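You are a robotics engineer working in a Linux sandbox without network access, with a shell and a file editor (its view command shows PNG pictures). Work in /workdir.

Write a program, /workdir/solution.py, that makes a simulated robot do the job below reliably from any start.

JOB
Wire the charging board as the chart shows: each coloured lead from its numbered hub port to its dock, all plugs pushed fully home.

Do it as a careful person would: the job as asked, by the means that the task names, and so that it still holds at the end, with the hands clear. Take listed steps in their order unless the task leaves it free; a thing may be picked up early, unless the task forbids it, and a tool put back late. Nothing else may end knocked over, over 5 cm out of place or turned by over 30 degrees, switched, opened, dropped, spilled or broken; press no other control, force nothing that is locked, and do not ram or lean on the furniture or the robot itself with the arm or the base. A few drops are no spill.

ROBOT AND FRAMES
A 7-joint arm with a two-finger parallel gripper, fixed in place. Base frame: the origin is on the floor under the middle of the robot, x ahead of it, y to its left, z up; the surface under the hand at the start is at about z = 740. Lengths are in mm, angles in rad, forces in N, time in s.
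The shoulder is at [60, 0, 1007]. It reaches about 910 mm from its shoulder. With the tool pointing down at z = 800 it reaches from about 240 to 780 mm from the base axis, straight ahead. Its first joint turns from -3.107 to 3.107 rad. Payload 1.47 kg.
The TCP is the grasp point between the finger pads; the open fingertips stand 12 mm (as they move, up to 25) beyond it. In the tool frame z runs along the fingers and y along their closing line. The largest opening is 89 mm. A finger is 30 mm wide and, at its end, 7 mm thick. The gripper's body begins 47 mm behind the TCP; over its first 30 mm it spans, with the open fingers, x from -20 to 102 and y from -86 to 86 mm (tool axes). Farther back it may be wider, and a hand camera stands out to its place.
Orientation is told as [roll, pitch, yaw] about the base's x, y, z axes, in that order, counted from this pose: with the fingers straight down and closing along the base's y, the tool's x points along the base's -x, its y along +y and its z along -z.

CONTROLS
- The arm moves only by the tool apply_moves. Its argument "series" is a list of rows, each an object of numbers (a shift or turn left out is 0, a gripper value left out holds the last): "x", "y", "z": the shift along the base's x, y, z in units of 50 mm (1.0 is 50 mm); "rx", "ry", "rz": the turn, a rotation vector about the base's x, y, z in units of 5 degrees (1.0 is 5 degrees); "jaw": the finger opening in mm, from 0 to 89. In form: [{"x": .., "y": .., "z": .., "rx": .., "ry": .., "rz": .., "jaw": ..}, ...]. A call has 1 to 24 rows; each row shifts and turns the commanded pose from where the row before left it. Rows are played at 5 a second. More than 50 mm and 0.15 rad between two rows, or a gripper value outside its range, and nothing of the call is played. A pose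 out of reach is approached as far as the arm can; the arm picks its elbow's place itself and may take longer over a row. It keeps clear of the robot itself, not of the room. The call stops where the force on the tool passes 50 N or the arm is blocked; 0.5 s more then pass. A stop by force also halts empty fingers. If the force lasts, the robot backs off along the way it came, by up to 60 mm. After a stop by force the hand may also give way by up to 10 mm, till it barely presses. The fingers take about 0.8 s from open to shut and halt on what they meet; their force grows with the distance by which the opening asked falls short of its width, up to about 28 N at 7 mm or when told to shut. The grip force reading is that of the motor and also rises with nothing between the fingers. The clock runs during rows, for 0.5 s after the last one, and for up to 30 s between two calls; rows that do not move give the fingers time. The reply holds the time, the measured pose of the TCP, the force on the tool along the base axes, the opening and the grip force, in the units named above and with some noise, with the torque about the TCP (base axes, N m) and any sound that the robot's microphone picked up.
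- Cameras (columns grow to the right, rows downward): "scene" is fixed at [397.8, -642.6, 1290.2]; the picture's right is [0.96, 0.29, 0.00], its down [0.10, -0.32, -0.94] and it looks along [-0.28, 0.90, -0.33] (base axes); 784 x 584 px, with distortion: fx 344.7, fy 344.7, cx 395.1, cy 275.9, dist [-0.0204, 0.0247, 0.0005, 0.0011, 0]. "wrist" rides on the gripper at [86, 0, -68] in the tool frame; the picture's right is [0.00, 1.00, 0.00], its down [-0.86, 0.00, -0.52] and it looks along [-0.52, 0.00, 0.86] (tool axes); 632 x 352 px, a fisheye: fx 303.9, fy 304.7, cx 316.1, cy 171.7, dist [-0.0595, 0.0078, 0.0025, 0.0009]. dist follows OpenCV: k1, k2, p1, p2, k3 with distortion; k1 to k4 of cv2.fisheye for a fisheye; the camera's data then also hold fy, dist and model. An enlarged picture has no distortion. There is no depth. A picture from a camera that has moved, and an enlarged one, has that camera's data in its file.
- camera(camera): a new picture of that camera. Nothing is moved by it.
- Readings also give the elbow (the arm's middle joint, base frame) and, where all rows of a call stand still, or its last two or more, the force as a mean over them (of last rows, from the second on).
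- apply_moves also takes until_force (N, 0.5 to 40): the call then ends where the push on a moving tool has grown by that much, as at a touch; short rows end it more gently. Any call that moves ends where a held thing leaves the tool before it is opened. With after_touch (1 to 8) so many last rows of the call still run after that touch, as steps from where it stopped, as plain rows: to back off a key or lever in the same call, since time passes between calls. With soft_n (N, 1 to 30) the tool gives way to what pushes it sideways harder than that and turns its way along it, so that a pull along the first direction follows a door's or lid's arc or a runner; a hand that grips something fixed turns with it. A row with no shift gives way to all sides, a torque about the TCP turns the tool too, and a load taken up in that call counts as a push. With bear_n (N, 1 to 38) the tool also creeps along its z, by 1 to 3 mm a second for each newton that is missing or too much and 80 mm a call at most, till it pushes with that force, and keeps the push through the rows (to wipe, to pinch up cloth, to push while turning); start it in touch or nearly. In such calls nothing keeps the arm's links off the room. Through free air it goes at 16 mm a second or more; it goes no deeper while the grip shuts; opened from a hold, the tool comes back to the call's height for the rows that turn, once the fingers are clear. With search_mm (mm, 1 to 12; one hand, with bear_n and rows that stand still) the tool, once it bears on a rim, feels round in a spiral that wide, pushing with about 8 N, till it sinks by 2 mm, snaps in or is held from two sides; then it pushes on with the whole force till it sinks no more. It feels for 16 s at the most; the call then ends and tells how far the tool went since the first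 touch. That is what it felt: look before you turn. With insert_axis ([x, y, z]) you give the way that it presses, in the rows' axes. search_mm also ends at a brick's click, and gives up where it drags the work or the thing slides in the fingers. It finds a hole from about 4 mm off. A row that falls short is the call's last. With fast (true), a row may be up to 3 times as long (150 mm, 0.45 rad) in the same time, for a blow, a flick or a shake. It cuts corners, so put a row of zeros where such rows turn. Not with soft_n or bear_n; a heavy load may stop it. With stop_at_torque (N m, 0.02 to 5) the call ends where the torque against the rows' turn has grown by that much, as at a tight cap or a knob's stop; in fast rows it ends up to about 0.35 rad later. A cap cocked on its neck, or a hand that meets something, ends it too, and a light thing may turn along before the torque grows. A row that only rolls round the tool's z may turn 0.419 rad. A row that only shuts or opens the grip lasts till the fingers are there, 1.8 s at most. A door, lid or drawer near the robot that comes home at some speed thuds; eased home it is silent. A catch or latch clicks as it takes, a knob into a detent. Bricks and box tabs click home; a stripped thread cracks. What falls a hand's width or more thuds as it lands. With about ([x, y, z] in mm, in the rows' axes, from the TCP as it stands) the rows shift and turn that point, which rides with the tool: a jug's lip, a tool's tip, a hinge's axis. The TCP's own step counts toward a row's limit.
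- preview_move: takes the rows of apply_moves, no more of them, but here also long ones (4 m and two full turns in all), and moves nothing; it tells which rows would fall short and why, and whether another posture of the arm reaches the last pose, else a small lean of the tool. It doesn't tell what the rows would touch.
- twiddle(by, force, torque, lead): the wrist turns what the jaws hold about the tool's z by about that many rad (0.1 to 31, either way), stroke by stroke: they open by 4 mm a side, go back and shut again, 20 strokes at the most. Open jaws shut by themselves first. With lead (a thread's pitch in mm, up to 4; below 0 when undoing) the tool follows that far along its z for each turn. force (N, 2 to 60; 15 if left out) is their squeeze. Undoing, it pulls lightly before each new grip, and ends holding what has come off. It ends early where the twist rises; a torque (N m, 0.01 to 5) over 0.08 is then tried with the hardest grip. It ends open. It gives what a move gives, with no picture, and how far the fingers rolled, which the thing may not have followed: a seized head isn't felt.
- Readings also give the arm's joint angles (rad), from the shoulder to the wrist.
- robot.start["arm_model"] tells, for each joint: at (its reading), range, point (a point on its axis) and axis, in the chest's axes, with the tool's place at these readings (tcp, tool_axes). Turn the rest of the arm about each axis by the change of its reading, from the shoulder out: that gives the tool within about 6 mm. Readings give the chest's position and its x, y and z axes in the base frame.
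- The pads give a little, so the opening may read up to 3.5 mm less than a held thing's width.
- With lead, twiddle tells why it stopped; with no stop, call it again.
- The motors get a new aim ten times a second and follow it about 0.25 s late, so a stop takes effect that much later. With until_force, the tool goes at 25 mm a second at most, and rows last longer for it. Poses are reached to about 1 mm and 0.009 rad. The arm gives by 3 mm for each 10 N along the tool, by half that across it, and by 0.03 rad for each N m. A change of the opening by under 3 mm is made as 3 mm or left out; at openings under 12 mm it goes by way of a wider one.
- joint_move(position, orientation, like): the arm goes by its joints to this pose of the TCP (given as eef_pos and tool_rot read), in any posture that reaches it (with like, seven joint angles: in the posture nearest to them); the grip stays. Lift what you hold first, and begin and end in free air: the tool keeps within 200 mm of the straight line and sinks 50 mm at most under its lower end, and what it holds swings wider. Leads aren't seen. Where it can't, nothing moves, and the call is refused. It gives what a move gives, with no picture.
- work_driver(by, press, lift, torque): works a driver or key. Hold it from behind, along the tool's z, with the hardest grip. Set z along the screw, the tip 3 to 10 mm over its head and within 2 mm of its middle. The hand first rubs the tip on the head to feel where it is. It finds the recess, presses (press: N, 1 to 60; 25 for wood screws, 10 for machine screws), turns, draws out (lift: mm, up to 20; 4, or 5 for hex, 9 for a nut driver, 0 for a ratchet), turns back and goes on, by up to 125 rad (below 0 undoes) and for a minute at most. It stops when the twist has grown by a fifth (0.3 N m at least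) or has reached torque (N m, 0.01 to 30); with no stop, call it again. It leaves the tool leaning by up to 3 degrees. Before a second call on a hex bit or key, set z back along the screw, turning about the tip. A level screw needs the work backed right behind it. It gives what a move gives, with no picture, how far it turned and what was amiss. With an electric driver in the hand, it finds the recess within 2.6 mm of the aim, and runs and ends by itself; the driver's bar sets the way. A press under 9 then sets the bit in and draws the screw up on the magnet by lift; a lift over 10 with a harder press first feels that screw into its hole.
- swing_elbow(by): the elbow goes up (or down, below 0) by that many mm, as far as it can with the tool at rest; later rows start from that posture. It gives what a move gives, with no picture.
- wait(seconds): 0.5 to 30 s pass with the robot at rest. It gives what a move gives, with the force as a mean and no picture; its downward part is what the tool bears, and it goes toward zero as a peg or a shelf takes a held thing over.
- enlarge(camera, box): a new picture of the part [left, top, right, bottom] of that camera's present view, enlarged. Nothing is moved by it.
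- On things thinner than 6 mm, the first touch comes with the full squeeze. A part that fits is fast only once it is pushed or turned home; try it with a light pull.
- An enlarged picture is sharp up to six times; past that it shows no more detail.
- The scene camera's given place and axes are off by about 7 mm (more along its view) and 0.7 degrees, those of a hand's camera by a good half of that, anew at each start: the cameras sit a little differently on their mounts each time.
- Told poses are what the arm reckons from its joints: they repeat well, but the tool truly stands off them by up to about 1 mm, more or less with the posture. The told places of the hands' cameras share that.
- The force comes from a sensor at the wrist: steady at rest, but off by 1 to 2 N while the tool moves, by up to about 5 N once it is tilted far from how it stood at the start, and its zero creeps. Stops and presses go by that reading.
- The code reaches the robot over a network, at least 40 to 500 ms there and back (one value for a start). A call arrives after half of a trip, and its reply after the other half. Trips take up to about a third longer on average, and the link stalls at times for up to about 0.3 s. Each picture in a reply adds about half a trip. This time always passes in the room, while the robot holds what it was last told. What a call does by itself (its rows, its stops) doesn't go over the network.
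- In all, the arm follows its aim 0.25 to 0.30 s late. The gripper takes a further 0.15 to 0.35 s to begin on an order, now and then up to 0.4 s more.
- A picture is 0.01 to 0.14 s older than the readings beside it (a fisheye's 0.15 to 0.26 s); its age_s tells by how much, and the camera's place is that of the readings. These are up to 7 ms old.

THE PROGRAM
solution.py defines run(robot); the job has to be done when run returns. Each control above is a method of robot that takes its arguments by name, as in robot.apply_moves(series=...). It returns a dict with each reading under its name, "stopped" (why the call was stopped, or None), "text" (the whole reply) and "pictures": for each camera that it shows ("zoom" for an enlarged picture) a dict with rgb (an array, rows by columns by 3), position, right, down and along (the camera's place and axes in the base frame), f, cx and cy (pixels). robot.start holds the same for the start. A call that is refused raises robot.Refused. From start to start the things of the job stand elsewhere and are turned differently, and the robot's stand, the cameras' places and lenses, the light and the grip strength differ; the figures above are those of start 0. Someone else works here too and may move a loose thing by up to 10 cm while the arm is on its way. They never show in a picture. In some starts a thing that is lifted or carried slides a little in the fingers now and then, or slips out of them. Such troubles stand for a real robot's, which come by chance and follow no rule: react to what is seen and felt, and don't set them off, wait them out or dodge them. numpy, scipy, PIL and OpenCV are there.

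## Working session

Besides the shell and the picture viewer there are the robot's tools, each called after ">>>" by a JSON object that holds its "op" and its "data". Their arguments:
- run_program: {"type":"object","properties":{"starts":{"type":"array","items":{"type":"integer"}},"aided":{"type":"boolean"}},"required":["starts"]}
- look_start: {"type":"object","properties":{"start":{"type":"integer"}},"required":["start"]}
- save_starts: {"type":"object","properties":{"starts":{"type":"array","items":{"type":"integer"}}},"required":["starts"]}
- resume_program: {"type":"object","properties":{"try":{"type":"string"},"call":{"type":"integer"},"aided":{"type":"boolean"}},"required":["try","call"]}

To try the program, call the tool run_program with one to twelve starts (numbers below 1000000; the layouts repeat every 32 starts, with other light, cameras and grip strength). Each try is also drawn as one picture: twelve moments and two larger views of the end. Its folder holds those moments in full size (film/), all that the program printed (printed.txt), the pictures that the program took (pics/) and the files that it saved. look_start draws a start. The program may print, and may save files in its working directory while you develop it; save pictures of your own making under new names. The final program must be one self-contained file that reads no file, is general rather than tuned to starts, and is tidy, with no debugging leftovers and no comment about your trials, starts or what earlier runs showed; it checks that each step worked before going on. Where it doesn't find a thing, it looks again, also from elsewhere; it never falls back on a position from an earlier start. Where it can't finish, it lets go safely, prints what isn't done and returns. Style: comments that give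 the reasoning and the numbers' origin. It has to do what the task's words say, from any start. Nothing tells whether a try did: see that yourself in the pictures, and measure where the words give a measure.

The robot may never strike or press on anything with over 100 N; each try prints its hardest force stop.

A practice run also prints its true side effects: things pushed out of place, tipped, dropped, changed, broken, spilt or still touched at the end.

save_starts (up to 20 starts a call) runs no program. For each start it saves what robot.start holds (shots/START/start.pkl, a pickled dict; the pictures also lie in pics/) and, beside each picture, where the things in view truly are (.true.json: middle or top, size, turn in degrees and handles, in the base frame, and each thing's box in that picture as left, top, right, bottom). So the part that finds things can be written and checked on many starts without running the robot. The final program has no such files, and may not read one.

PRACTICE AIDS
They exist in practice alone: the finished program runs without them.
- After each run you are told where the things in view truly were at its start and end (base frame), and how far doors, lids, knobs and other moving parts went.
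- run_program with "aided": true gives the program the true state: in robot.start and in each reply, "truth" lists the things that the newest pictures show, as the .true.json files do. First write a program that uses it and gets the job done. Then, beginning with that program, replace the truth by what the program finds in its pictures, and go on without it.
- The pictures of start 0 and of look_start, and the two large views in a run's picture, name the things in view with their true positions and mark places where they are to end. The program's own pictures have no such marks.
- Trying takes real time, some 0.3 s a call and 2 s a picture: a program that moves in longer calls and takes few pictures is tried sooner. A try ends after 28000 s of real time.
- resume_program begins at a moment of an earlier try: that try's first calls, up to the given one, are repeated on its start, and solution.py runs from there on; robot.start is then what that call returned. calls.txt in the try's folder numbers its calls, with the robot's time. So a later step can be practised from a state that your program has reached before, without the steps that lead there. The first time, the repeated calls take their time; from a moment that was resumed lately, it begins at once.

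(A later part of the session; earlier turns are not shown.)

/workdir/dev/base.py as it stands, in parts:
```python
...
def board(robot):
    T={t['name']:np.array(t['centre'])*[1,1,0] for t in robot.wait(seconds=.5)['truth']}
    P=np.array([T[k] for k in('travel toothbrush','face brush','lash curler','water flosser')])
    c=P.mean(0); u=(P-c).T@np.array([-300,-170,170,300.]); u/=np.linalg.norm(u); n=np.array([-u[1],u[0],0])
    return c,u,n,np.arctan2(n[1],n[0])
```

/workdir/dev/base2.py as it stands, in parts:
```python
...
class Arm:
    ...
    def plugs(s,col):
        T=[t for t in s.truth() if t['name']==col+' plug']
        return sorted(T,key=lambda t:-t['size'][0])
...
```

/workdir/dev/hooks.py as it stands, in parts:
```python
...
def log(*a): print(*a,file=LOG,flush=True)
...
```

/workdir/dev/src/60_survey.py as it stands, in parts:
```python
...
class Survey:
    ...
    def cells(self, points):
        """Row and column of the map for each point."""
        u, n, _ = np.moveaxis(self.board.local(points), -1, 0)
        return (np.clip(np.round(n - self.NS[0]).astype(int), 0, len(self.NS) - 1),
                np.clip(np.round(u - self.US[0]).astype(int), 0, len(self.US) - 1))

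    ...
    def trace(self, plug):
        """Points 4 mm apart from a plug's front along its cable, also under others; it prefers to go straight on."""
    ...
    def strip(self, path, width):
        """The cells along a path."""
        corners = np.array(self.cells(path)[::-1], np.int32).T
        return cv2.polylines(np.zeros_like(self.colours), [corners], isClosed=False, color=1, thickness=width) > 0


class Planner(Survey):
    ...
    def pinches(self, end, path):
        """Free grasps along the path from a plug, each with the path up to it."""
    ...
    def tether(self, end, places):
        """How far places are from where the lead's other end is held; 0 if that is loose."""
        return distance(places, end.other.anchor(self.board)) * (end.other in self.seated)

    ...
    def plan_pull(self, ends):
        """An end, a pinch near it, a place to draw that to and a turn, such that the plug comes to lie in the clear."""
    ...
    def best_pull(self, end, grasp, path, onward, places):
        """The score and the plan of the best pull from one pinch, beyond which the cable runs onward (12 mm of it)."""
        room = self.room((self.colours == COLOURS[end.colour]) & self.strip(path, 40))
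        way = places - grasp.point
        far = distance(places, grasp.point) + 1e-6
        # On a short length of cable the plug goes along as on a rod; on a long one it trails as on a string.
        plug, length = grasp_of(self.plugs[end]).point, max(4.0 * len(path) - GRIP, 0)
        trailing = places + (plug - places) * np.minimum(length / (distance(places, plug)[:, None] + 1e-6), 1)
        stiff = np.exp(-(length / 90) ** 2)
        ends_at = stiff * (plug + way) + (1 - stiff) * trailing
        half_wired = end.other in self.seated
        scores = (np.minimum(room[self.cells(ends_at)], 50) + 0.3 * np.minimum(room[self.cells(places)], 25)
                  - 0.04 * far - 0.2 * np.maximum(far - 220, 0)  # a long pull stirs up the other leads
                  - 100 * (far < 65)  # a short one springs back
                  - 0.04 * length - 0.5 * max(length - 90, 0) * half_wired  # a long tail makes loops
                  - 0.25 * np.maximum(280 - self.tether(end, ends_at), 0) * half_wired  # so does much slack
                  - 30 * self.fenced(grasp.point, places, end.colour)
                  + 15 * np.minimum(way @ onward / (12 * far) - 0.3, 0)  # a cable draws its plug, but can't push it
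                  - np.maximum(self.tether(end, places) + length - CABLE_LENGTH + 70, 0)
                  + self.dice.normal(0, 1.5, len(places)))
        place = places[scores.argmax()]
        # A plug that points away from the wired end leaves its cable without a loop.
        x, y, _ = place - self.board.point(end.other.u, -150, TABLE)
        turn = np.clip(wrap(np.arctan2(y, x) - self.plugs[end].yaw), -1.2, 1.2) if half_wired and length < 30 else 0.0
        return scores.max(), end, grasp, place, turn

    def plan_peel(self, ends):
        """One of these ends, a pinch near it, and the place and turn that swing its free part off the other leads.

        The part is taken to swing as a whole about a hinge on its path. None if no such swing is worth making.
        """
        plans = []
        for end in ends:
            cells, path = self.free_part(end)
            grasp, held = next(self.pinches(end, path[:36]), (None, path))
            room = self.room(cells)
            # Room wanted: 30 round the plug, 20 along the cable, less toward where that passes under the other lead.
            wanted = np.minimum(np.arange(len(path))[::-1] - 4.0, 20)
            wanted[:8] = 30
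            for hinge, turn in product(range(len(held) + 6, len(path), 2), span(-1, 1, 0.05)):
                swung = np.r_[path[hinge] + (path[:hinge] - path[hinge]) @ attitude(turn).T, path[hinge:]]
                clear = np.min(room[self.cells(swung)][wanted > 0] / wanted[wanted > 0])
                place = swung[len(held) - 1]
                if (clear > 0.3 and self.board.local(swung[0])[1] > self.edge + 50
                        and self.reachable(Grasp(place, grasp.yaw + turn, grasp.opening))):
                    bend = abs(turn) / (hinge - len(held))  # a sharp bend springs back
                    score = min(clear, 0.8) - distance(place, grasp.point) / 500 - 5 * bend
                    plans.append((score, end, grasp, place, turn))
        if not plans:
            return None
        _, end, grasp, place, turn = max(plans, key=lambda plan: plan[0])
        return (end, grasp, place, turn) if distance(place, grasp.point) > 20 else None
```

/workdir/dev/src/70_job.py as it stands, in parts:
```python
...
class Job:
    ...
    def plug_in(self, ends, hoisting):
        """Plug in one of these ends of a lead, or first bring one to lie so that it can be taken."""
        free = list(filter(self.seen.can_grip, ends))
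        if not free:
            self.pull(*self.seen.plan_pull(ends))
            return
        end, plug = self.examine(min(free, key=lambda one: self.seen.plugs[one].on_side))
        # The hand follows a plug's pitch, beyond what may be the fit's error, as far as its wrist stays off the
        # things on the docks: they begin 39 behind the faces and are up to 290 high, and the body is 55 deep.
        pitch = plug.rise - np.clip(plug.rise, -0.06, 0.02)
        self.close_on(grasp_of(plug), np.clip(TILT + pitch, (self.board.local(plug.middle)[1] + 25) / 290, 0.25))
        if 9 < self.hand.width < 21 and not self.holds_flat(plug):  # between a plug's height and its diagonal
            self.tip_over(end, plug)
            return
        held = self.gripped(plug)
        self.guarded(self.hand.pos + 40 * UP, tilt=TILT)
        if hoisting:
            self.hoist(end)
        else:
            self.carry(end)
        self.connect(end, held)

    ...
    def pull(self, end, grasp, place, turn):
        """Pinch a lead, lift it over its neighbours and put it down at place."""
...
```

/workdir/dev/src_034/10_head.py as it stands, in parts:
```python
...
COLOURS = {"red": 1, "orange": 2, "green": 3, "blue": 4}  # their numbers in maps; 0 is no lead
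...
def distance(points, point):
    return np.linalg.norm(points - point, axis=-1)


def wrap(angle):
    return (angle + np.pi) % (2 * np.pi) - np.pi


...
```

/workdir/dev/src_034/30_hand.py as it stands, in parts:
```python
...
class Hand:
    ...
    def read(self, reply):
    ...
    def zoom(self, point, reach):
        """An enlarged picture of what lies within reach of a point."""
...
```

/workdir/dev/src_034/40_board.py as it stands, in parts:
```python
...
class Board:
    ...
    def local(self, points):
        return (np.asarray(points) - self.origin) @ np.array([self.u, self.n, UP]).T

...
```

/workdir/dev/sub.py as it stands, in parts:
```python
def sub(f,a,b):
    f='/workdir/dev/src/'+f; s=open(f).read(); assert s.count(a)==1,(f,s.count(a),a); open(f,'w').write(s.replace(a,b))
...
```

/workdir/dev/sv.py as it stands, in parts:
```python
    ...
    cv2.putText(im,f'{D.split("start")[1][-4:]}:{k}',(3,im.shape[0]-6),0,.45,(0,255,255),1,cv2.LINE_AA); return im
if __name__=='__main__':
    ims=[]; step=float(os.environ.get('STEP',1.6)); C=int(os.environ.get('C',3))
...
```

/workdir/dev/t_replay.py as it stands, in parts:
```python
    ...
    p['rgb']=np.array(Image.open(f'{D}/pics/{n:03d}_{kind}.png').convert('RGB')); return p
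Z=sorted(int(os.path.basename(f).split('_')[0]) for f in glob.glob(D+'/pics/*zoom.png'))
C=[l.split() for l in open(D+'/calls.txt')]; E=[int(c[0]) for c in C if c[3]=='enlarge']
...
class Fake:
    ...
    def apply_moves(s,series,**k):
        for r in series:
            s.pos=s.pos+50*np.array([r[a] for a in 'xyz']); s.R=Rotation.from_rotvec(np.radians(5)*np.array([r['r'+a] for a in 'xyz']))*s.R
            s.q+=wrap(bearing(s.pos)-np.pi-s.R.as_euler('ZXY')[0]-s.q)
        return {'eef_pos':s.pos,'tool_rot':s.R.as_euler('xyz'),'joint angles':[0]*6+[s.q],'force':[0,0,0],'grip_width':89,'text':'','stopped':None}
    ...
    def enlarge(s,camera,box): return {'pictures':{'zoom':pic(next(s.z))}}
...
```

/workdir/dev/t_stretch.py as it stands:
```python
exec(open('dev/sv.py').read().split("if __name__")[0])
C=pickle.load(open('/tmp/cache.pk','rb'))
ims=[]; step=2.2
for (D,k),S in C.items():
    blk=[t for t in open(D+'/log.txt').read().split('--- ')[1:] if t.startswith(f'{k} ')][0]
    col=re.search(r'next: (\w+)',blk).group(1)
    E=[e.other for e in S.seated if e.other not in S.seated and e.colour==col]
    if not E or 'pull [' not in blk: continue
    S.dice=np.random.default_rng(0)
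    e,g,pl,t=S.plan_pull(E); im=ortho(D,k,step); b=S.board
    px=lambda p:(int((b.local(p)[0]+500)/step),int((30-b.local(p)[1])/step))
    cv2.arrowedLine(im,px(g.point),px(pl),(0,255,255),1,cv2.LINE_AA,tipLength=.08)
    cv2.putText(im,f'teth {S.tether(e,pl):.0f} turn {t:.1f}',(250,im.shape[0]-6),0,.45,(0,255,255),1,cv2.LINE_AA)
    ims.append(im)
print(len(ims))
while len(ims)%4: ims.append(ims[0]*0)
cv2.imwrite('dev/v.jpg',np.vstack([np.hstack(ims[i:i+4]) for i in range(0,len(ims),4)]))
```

View /workdir/dev/v.jpg

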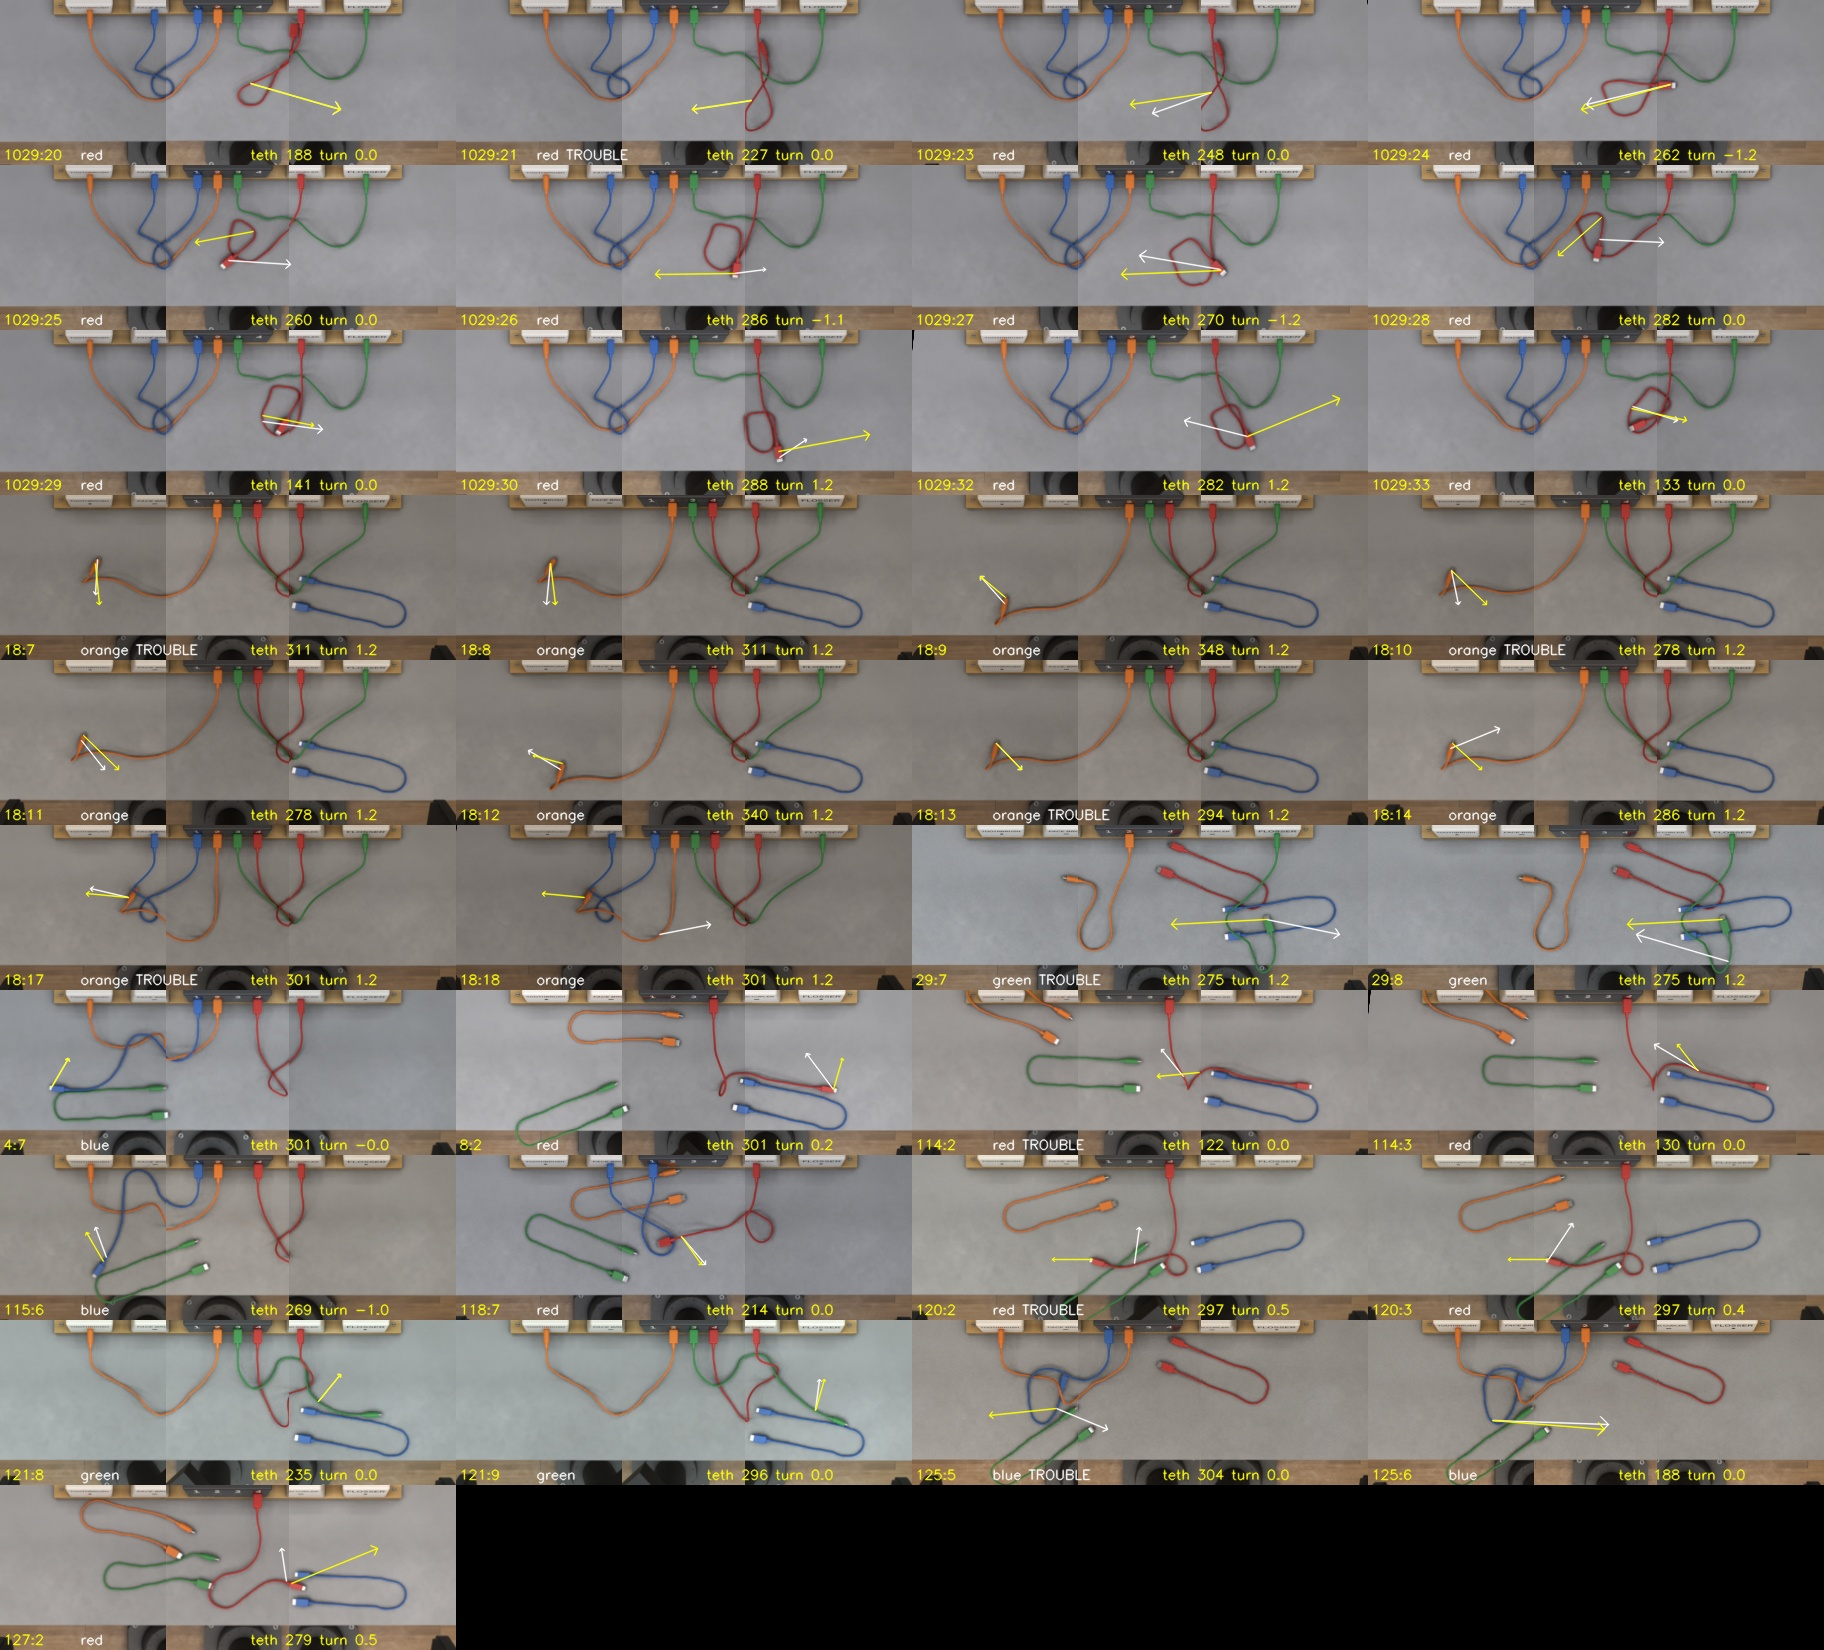

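```bash
cd /workdir; python3 - <<'EOF'
exec(open('dev/sub.py').read())
sub('60_survey.py','''                  - 0.25 * np.maximum(280 - self.tether(end, ends_at), 0) * half_wired  # so does much slack
''','')
sub('60_survey.py','''    def plan_peel(self, ends):
''','''    def plan_uncoil(self, end):
        """A pull that turns a plug off a coil of its own cable and lays that out; None if it lies on no such coil."""
        if end not in self.plugs or end.other not in self.seated:  # a loose lead is uncoiled by hoisting it
            return None
        path = self.trace(self.plugs[end])
        x, y, _ = (path[:-1] - path[1:]).T
        yaws = np.unwrap(np.arctan2(y, x))
        # A coil takes 100 mm of cable or more, and is in the fingers' way within 30 mm of where they grip.
        crossing = next((i for i in range(25, len(yaws)) if distance(path[i], path[5]) < 30), None)
        grasp, _ = next(self.pinches(end, path[:14]), (None, None))
        # Turning, the hand's body sweeps 135 round the fingers, and the things on the docks begin 39 behind the faces.
        if crossing is None or grasp is None or self.board.local(grasp.point)[1] > -100:
            return None
        places = self.places(60, 125)
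        x, y, _ = (places - path[crossing]).T
        turns = yaws[crossing] + wrap(np.arctan2(y, x) - yaws[crossing]) - yaws[0]
        room = self.room(self.colours == COLOURS[end.colour])[self.cells(places)]
        scores = (np.minimum(room, 45) - 10 * abs(turns)
                  - 0.2 * abs(distance(places, path[crossing]) - 0.7 * 4 * crossing)  # laid out, but not taut
                  - np.maximum(self.tether(end, places) - self.SLACK_REACH, 0) + self.dice.normal(0, 1.5, len(places)))
        log('uncoil', crossing, f'{yaws[0] - yaws[crossing]:.1f} {turns[scores.argmax()]:.1f}') #DEV
        return end, grasp, places[scores.argmax()], turns[scores.argmax()]

    def plan_peel(self, ends):
''')
sub('70_job.py','''            self.pull(*self.seen.plan_pull(ends))
''','''            self.pull(*(self.seen.plan_uncoil(ends[0]) or self.seen.plan_pull(ends)))
''')
EOF
sed -i 's/e,g,pl,t=S.plan_pull(E); im=/P=S.plan_uncoil(E[0])\n    if P is None: continue\n    e,g,pl,t=P; im=/; s/step=2.2/step=1.6/; s/%4/%3/; s/i:i+4/i:i+3/; s/len(ims),4/len(ims),3/' dev/t_stretch.py
sed -i 's/^    ims.append(im)/    [cv2.circle(im,px(p),0,(255,255,0),-1) for p in S.trace(S.plugs[e])]; ims.append(im)/' dev/t_stretch.py; python3 dev/t_stretch.py
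```

```text
7
```

View /workdir/dev/v.jpg

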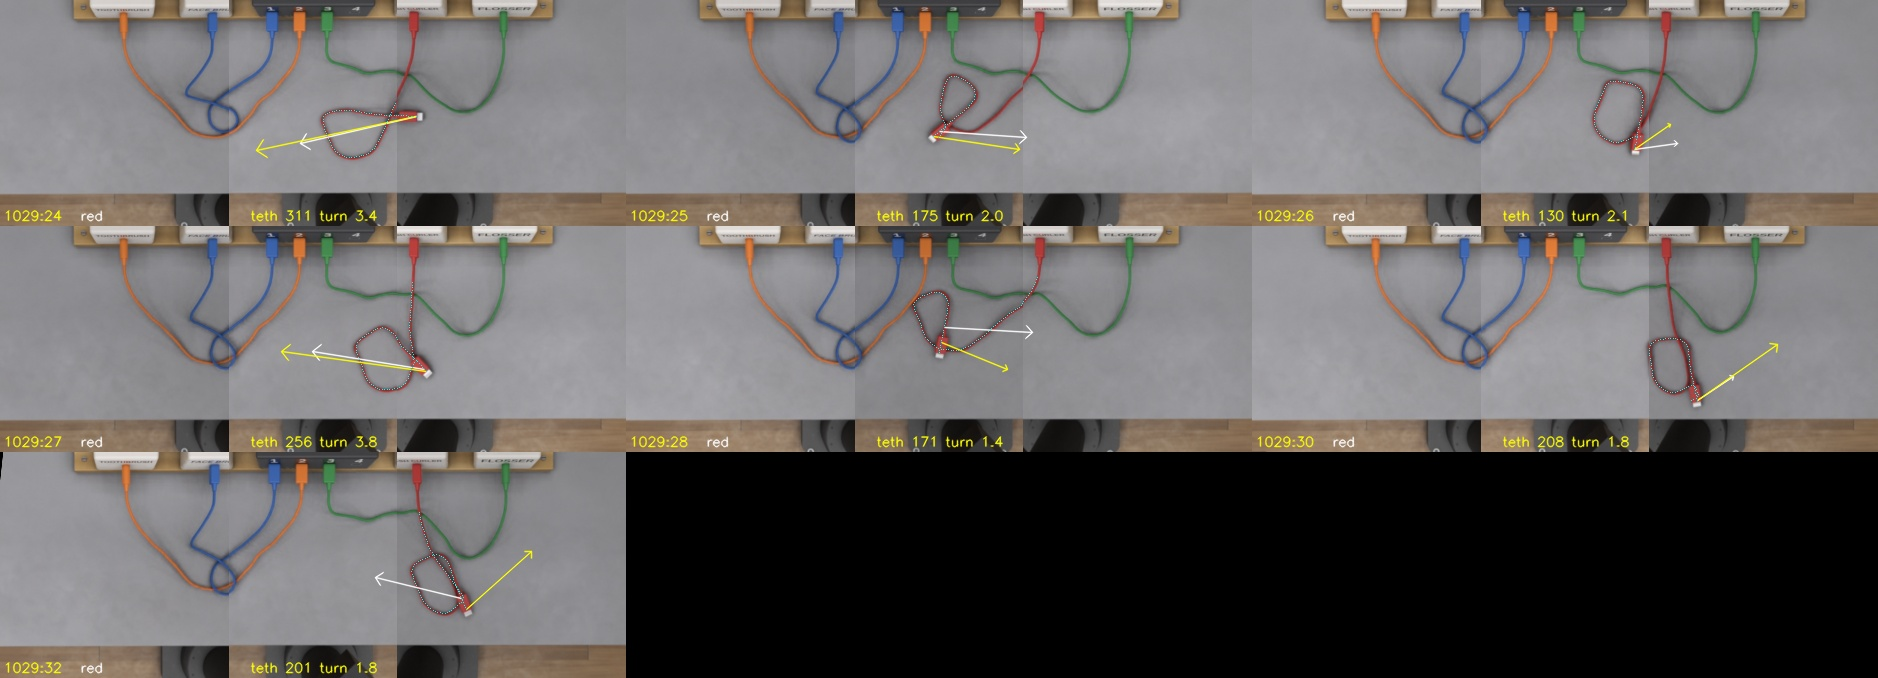

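```bash
cd /workdir; python3 - <<'EOF'
exec(open('dev/sub.py').read())
sub('60_survey.py','''        room = self.room(self.colours == COLOURS[end.colour])[self.cells(places)]
        scores = (np.minimum(room, 45) - 10 * abs(turns)
''','''        room = self.room((self.colours == COLOURS[end.colour]) & self.strip(path[:crossing], 40))
        scores = (np.minimum(room[self.cells(places)], 60) - 10 * abs(turns)
''')
EOF
cat dev/src/*.py dev/hooks.py > solution.py; echo "RESUME=('/workdir/runs/rep_start1029',20,1029); STOP=34" >> solution.py; python3 -m py_compile solution.py && echo ok; for k in 24 25 26 27 28 30 32 34; do t=$(grep -B1 "^--- $k " runs/036_start1029/log.txt | head -1 | cut -c3-); echo $k $(grep " $t s" runs/036_start1029/calls.txt); done
```

```text
ok
24 592 1309.6 s apply_moves
25 613 1355.7 s apply_moves
26 634 1399.3 s apply_moves
27 655 1441.0 s apply_moves
28 676 1487.4 s apply_moves
30 718 1575.5 s apply_moves
32 759 1652.6 s apply_moves
34 800 1737.5 s apply_moves
```

>>> {"op": "resume_program", "data": {"try": "034_start1029", "call": 529}}

```text
start 1029: the program ran to its end; ended at 1542 s after 166 calls; force stops 0; side effects: none; picture: runs/037_start1029/film.png
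truly, at the start (base frame, mm): blue lead middle [372.0, 123.0, 743.0]; blue plug middle [294.0, 231.0, 745.0], turned 23.0 degrees; blue plug middle [350.0, 253.0, 745.0], turned 23.0 degrees; orange lead middle [110.0, 496.0, 744.0]; orange plug middle [212.0, 423.0, 745.0], turned -114.0 degrees; orange plug middle [246.0, 465.0, 746.0], turned -114.0 degrees; green lead middle [84.0, 422.0, 744.0]; green plug middle [169.0, 314.0, 745.0], turned -131.0 degrees; green plug middle [200.0, 365.0, 746.0], turned -130.0 degrees; red lead middle [433.0, 314.0, 743.0]; red plug middle [316.0, 371.0, 745.0], turned 56.0 degrees; red plug middle [350.0, 420.0, 745.0], turned 56.0 degrees; water flosser middle [583.0, 327.0, 907.0], turned -43.0 degrees; lash curler middle [488.0, 416.0, 864.0], turned -43.0 degrees
truly, at the end (base frame, mm): blue lead middle [142.0, 503.0, 758.0]; blue plug middle [269.0, 518.0, 780.0], turned -44.0 degrees; blue plug middle [188.0, 592.0, 780.0], turned 137.0 degrees; orange lead middle [122.0, 507.0, 759.0]; orange plug middle [298.0, 491.0, 780.0], turned -43.0 degrees; orange plug middle [94.0, 682.0, 780.0], turned -42.0 degrees; green lead middle [375.0, 301.0, 762.0]; green plug middle [327.0, 464.0, 780.0], turned -44.0 degrees; green plug middle [533.0, 273.0, 780.0], turned -43.0 degrees; red lead middle [338.0, 327.0, 757.0]; red plug middle [357.0, 436.0, 780.0], turned 137.0 degrees; red plug middle [437.0, 360.0, 780.0], turned -43.0 degrees; travel toothbrush middle [144.0, 736.0, 915.0], turned -43.0 degrees; face brush middle [237.0, 645.0, 853.0], turned -43.0 degrees
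the red plug for the lash curler is no longer seen to be home
Done: all plugs are home.
```

```bash
cd /workdir; grep -v SWING runs/037_start1029/log.txt | cut -c1-220; STEP=1.6 C=3 python3 dev/sv.py runs/037_start1029
```

```text
cwd /workdir/runs/037_start1029 32
mount [-3.8 -2.3  9.8] [ 0.7  0.  -0.3] [322.7 488.7   0. ] 47.01529253698872
@ 1179.2
--- 20 t=1193 edge -279.0 next: red; seated 0.90/-0.5/0 0.91/-1.6/-1 0.97/-0.5/-0 0.97/-1.9/1 0.94/-0.4/0 0.92/-0.9/0 0.84/-0.6/-1 
    rA:146,-35,-6(0.95)
pull [  54.  -151.4  740. ] 115 14 [ 250. -210.  740.]
  between 1.0 0.0
  touch 0.0 [-0.5 -0.1  0. ] 0.00
  grip 2.9 27.7
@ 1226.4
--- 21 t=1241 edge -279.0 next: red; seated 0.98/-0.7/0 0.90/-1.7/-0 0.95/-0.7/0 0.94/-1.6/1 0.93/-0.6/1 0.94/-0.9/1 0.82/-0.7/1 
    rA:209,-195,-160(0.72S)
pull [ 213.7 -207.6  740. ] -177 35 [ 120. -200.  740.]
  between 1.0 0.0
  touch -0.6 [ 0.2 -0.8 -0.6] 0.00
  grip 3.2 27.5
@ 1268.8
doubted red plug for the lash curler
doubted red plug for the lash curler
--- 22 t=1300 edge -280.0 next: red; seated 0.93/-0.5/-0 0.86/-1.2/-1 0.95/-0.4/-0 0.94/-1.6/1 0.96/-0.3/-0 0.89/-0.4/-0 POP
    rA:108,-171,57(0.86) rB:196,-76,-11(0.99)
connect red plug for port 4
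  hover USB-A 0.97 [ 105.5 -169.   744.5] [-0.6  3.6  0.3] [-0.  -0.3]
  touch -0.2 [ 0.3 -0.2 -0.3] 0.14
  grip 16.8 27.8
  landing [ 290. -200.  740.] room 70 chord 280
  sight 1.00 [ 29.2   0.3 -25.4] [-0.6  0.3  2.2] 5.7 [0.5 0.  0.4] 16.8 [ 1.3  0.3 -0.3  2.3  0.1  0.5 -3.1]
  face [-0.9  0.6  7.4] -3.6
  push [-0.3 -1.4 -0.3] -1.4/-0 -0.0/-0 0.5/1 1.0/3 2.5/4 2.8/9 3.6/10 4.9/11 5.0/15 7.4/12 8.9/14* 8.9/19* end [-0.2  8.9 -0.2] [-0.3 -0.6 -0.4]
@ 1427.9
--- 23 t=1444 edge -279.0 next: red; seated 0.95/-0.0/0 0.89/-1.7/-1 0.96/-0.4/-0 0.95/-1.6/1 0.94/-0.2/-1 0.92/-0.4/0 0.85/-0.1/-0 
    rB:286,-204,-119(0.97)
connect red plug for the lash curler
  hover USB-C 0.95 [ 287.7 -204.4  744.8] [ 1.5 -1.6 -0.2] [-6.7 -1.2]
  touch -0.2 [-0.2  0.3 -0.2] 0.08
  grip 12.8 27.5
  sight 0.70 [ 27.5   0.8 -26.3] [0.8 0.8 0.8] -0.1 None 13.1 [ 0.7  0.3  0.1  2.3 -0.   0.4  3.1]
  sight 1.00 [ 26.4   0.6 -25.8] [-1.1 -0.2  0.5] -0.7 [0.5 0.  0.4] 13.1 [ 0.8  0.3 -0.   2.3  0.   0.3  3.1]
  face [-0.9  1.5  7.3] -2.8
  push [ 0.3 -1.3  0.1] -1.3/-0 -0.5/1 0.1/3 0.6/4 1.2/7 1.6/11 2.4/12 6.2/8* 6.3/12* 6.4/17* end [0.2 6.4 0.1] [-0.2 -0.5 -0.5]
@ 1524.0
--- 24 t=1542 edge -279.0 next: None; seated 0.95/-0.5/0 0.89/-1.4/-1 0.97/-0.6/-0 0.94/-1.8/1 0.90/-0.5/-0 0.87/-0.7/-0 0.82/+0.0/-0 0.80/-0.7/1 
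    
```

View /workdir/dev/v.jpg

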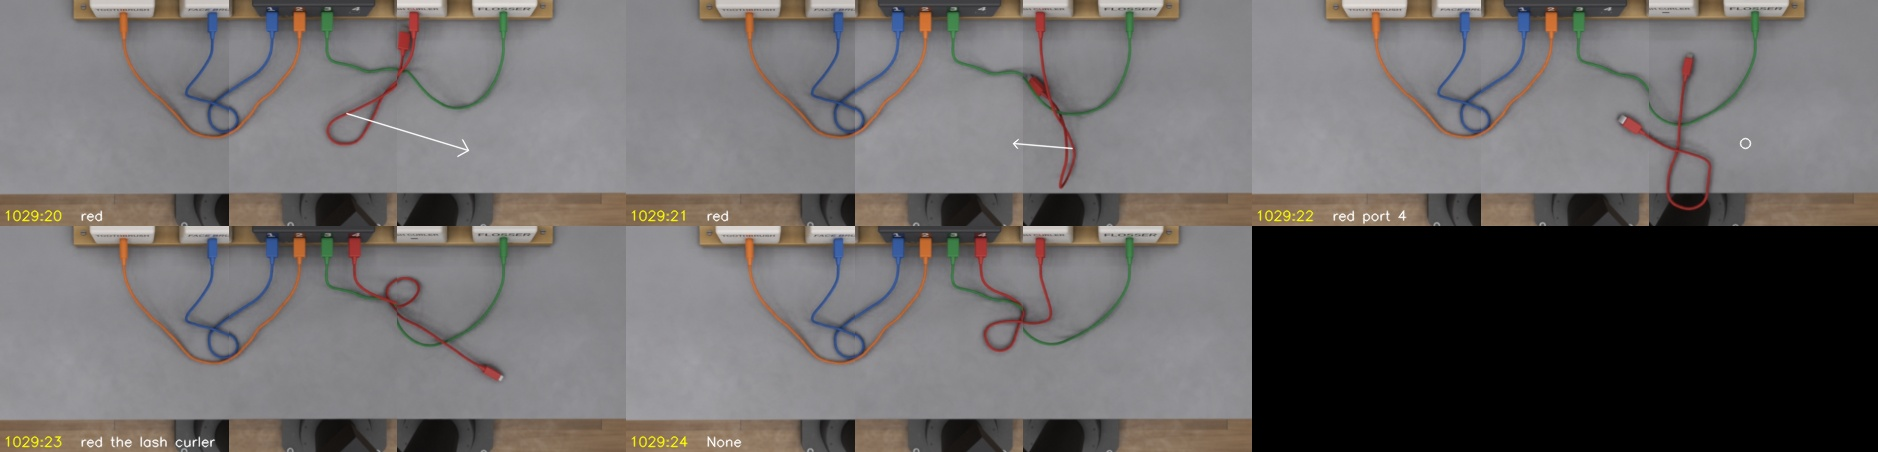

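```bash
cd /workdir; awk '$2>1238 && $2<1286' runs/037_start1029/calls.txt | tr '\n' ';'; ls runs/037_start1029/film; python3 - <<'EOF'
exec(open('dev/sv.py').read().split("if __name__")[0])
D='runs/037_start1029'
Z=sorted(glob.glob(D+'/pics/*zoom.png'),key=lambda f:int(os.path.basename(f).split('_')[0]))
print([os.path.basename(z)[:3] for z in Z])
ims=[]
for z in Z[4:12]:
    im=cv2.resize(cv2.imread(z),(400,400)); cv2.putText(im,os.path.basename(z)[:3],(5,20),0,.7,(0,255,255),2); ims.append(im)
cv2.imwrite('dev/v2.jpg',np.vstack([np.hstack(ims[:4]),np.hstack(ims[4:])]))
EOF
```

```text
557 1240.8 s apply_moves;558 1241.0 s enlarge;559 1246.3 s joint_move;560 1248.8 s apply_moves;561 1248.9 s enlarge;562 1249.9 s apply_moves;563 1252.6 s apply_moves;564 1254.7 s apply_moves;565 1255.8 s apply_moves;566 1258.1 s apply_moves;567 1260.2 s apply_moves;568 1264.9 s apply_moves;569 1266.9 s apply_moves;570 1268.8 s apply_moves;571 1270.7 s apply_moves;572 1272.8 s apply_moves;573 1275.3 s joint_move;574 1277.5 s apply_moves;575 1277.7 s enlarge;576 1280.7 s apply_moves;577 1280.9 s enlarge;578 1284.3 s apply_moves;579 1284.4 s enlarge;00_1177s.png
01_1241s.png
02_1241s.png
03_1308s.png
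04_1308s.png
05_1386s.png
06_1386s.png
07_1459s.png
08_1459s.png
09_1538s.png
10_1538s.png
11_1542s.png
['588', '590', '592', '595', '609', '611', '614', '617', '631', '633', '635', '639', '641', '643', '647', '668', '698', '700', '702', '705', '720', '722', '750', '753', '755']
```

View /workdir/dev/v2.jpg

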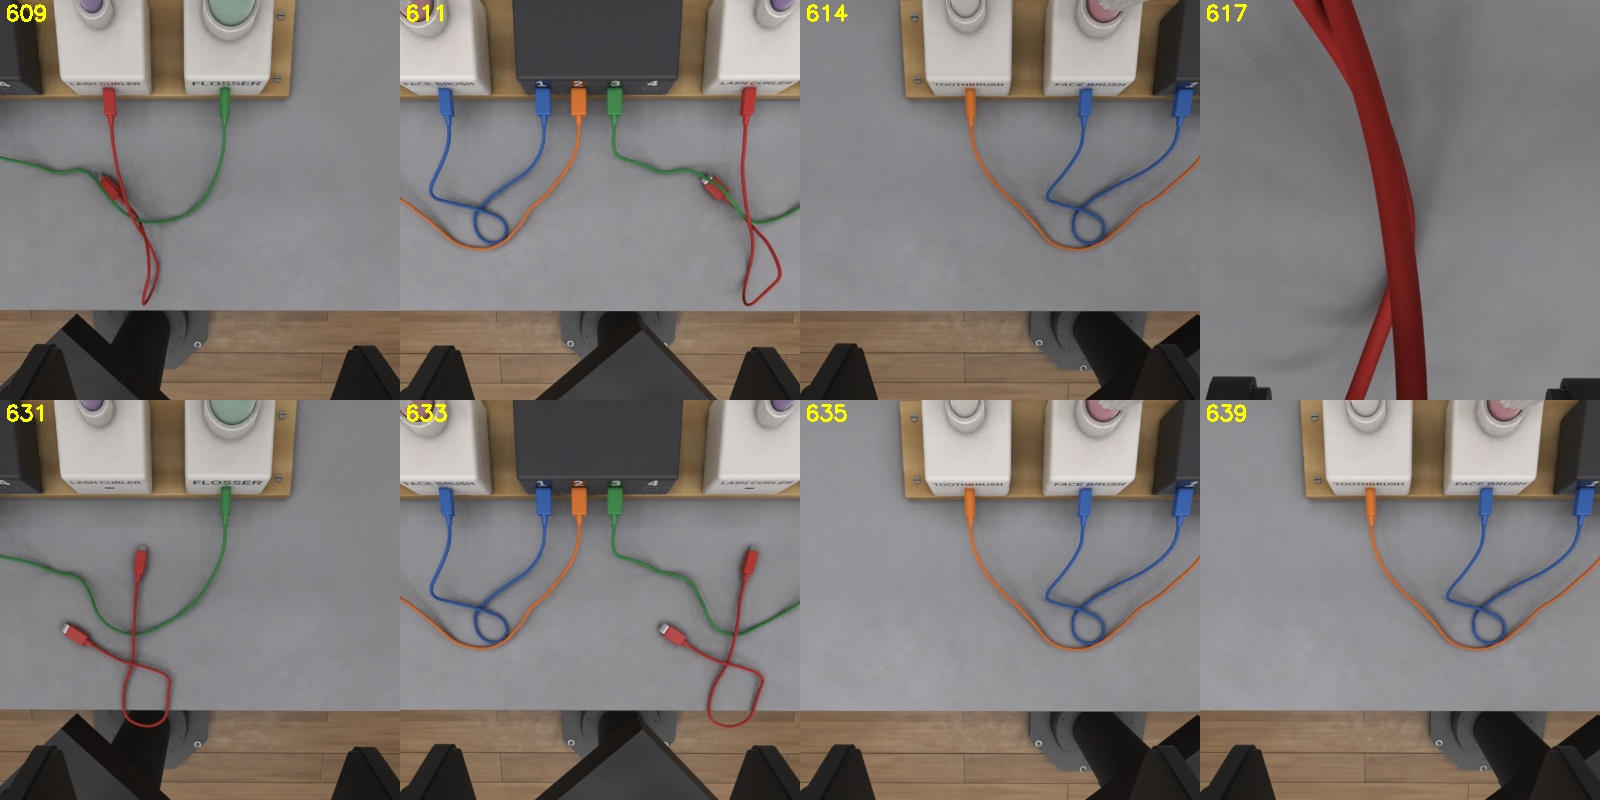

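View /workdir/runs/037_start1029/film.png

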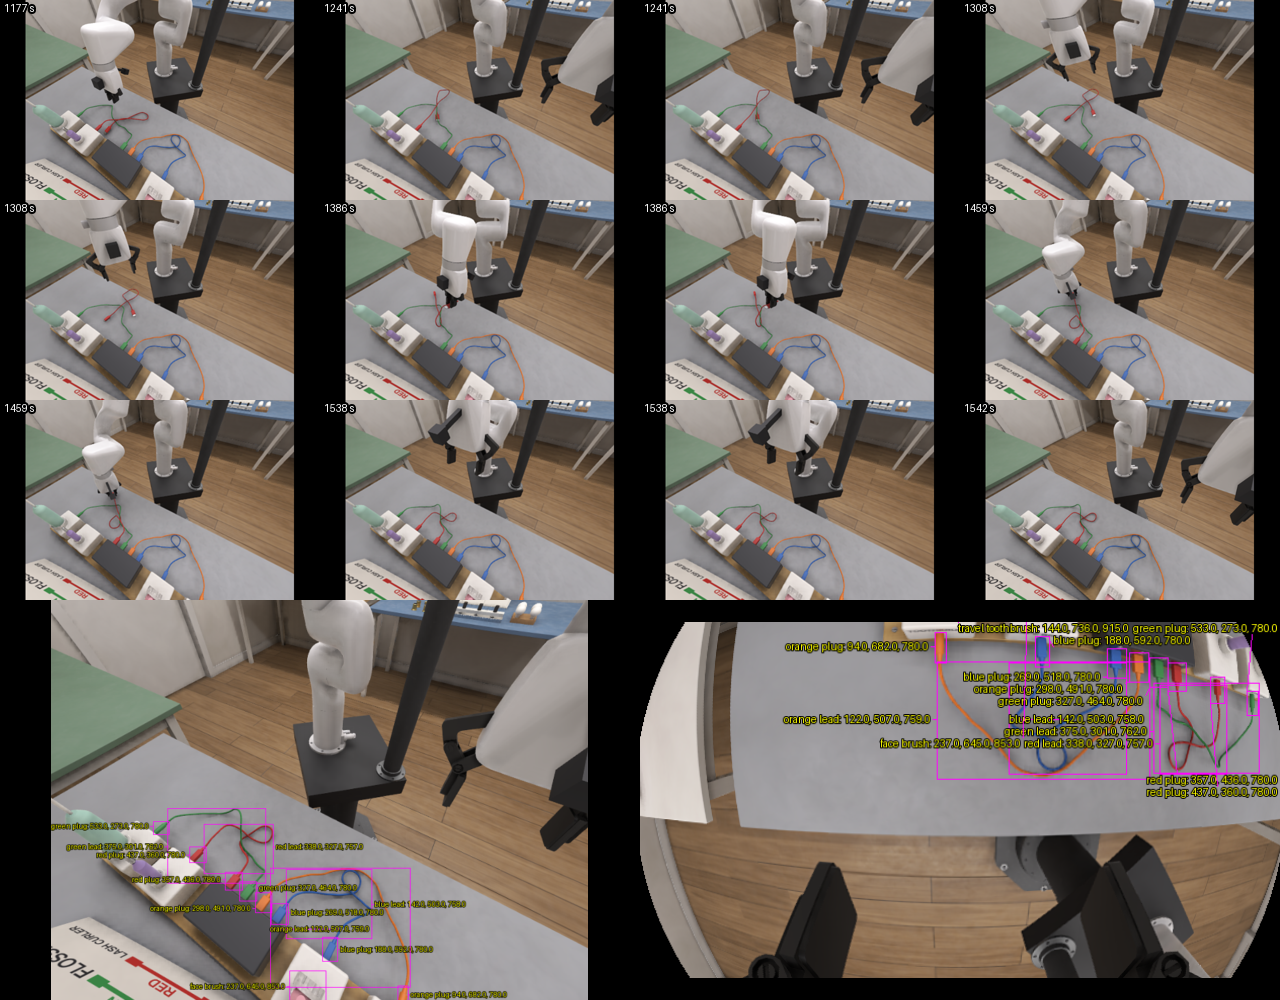

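```bash
cd /workdir; cat > solution.py <<'EOF'
import numpy as np
def run(robot):
    def show(r): print(r['clock'], r['eef_pos'], r['force'], r['grip_width'], [l for l in r['text'].splitlines() if l.startswith('heard')])
    show(robot.start)
    robot.enlarge(camera='scene', box=[130,260,400,460])
    for i in range(6):
        show(robot.apply_moves(series=[{'z':0.24},{}]))
        if i in (2,5): robot.enlarge(camera='scene', box=[130,260,400,460])
    show(robot.apply_moves(series=[{'z':0.8}]*4+[{}]))
    robot.enlarge(camera='scene', box=[130,260,400,460])
EOF
```

```text
(no output)
```

>>> {"op": "resume_program", "data": {"try": "037_start1029", "call": 570}}

```text
start 1029: the program ran to its end; ended at 1278 s after 11 calls; force stops 0; side effects: ch red lead is still touched; picture: runs/038_start1029/film.png
truly, at the start (base frame, mm): blue lead middle [372.0, 123.0, 743.0]; blue plug middle [294.0, 231.0, 745.0], turned 23.0 degrees; blue plug middle [350.0, 253.0, 745.0], turned 23.0 degrees; orange lead middle [110.0, 496.0, 744.0]; orange plug middle [212.0, 423.0, 745.0], turned -114.0 degrees; orange plug middle [246.0, 465.0, 746.0], turned -114.0 degrees; green lead middle [84.0, 422.0, 744.0]; green plug middle [169.0, 314.0, 745.0], turned -131.0 degrees; green plug middle [200.0, 365.0, 746.0], turned -130.0 degrees; red lead middle [433.0, 314.0, 743.0]; red plug middle [316.0, 371.0, 745.0], turned 56.0 degrees; red plug middle [350.0, 420.0, 745.0], turned 56.0 degrees; water flosser middle [583.0, 327.0, 907.0], turned -43.0 degrees; lash curler middle [488.0, 416.0, 864.0], turned -43.0 degrees
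truly, at the end (base frame, mm): blue lead middle [142.0, 503.0, 758.0]; blue plug middle [269.0, 518.0, 780.0], turned -44.0 degrees; blue plug middle [188.0, 592.0, 780.0], turned 137.0 degrees; orange lead middle [122.0, 507.0, 759.0]; orange plug middle [298.0, 491.0, 780.0], turned -43.0 degrees; orange plug middle [94.0, 682.0, 780.0], turned -42.0 degrees; green lead middle [386.0, 303.0, 763.0]; green plug middle [327.0, 464.0, 780.0], turned -44.0 degrees; green plug middle [533.0, 273.0, 780.0], turned -42.0 degrees; red lead middle [323.0, 282.0, 904.0]; red plug middle [329.0, 302.0, 905.0], turned -139.0 degrees; red plug middle [436.0, 360.0, 780.0], turned -43.0 degrees; lash curler middle [488.0, 416.0, 864.0], turned -43.0 degrees; water flosser middle [583.0, 327.0, 907.0], turned -43.0 degrees; face brush middle [237.0, 645.0, 853.0], turned -43.0 degrees
1268.8 [273.8, 261.2, 767.3] [1.1, -0.3, 0.0] 12.5 []
1270.2 [273.8, 260.8, 779.1] [1.4, -0.3, 0.3] 12.5 []
1271.2 [274.3, 260.8, 791.3] [1.3, -0.5, 0.1] 12.5 []
1272.3 [274.1, 260.2, 803.4] [1.1, -0.5, 0.0] 12.5 []
1273.6 [274.0, 261.1, 815.2] [0.9, -0.2, 0.2] 12.5 []
1274.7 [273.8, 260.3, 827.0] [0.8, -0.6, -0.2] 12.5 []
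1275.7 [273.5, 260.8, 838.9] [1.0, -0.4, -0.3] 12.5 []
1277.7 [274.6, 260.5, 999.1] [0.8, -0.2, -0.4] 12.5 []
```

```bash
cd /workdir; cp dev/solution_034.py solution.py; python3 - <<'EOF'
import glob,os,cv2,numpy as np
Z=sorted(glob.glob('runs/038_start1029/pics/*zoom.png'),key=lambda f:int(os.path.basename(f).split('_')[0]))
cv2.imwrite('dev/v2.jpg',np.vstack([np.hstack([cv2.resize(cv2.imread(z),(780,580)) for z in Z[i:i+2]]) for i in (0,2)]))
EOF
```

```text
(no output)
```

View /workdir/dev/v2.jpg

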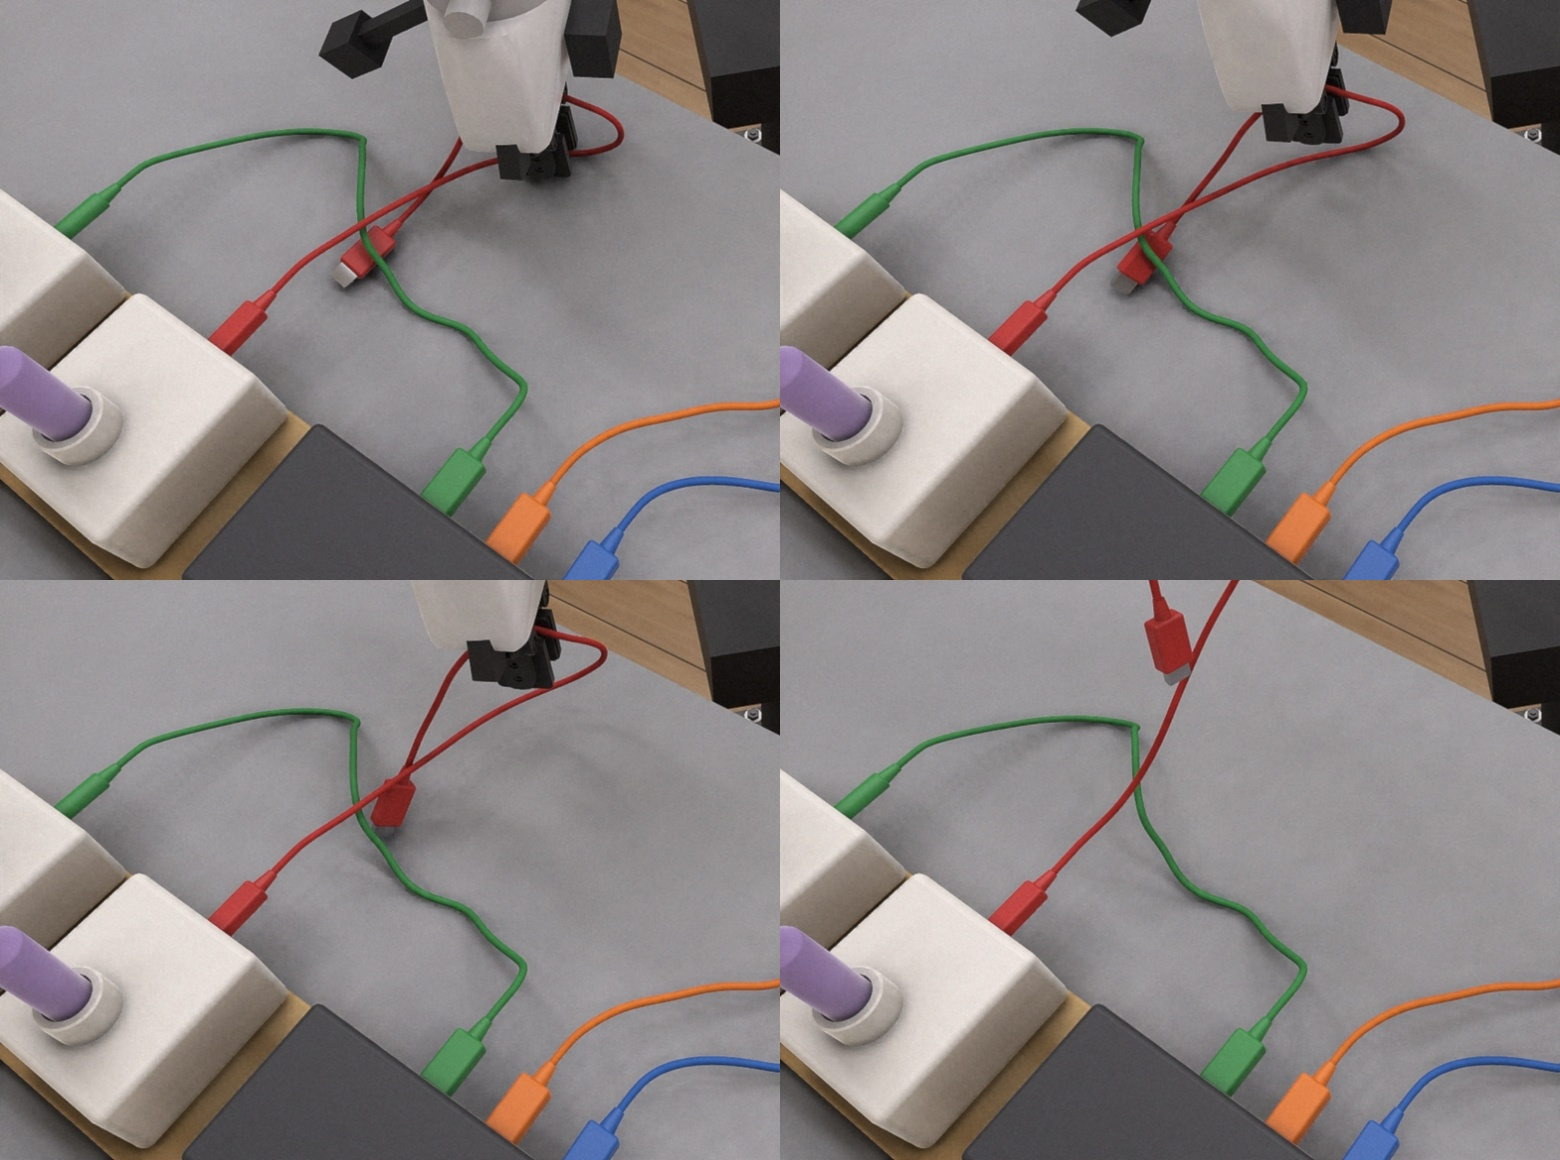

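```bash
cd /workdir; cat > solution.py <<'EOF'
import numpy as np
def run(robot):
    def show(r): print(r['clock'], r['eef_pos'], r['force'], r['grip_width'], [l for l in r['text'].splitlines() if l.startswith('heard')])
    def snap(): robot.enlarge(camera='scene', box=[130,230,400,430])
    show(robot.apply_moves(series=[{'z':0.23}]*6))
    robot.enlarge(camera='wrist', box=[156,20,476,260])
    show(robot.apply_moves(series=[{'jaw':89}]+[{}]*4)); robot.enlarge(camera='wrist', box=[156,20,476,260]); snap()
    show(robot.apply_moves(series=[{'z':0.8}]*4+[{}])); snap()
EOF
```

```text
(no output)
```

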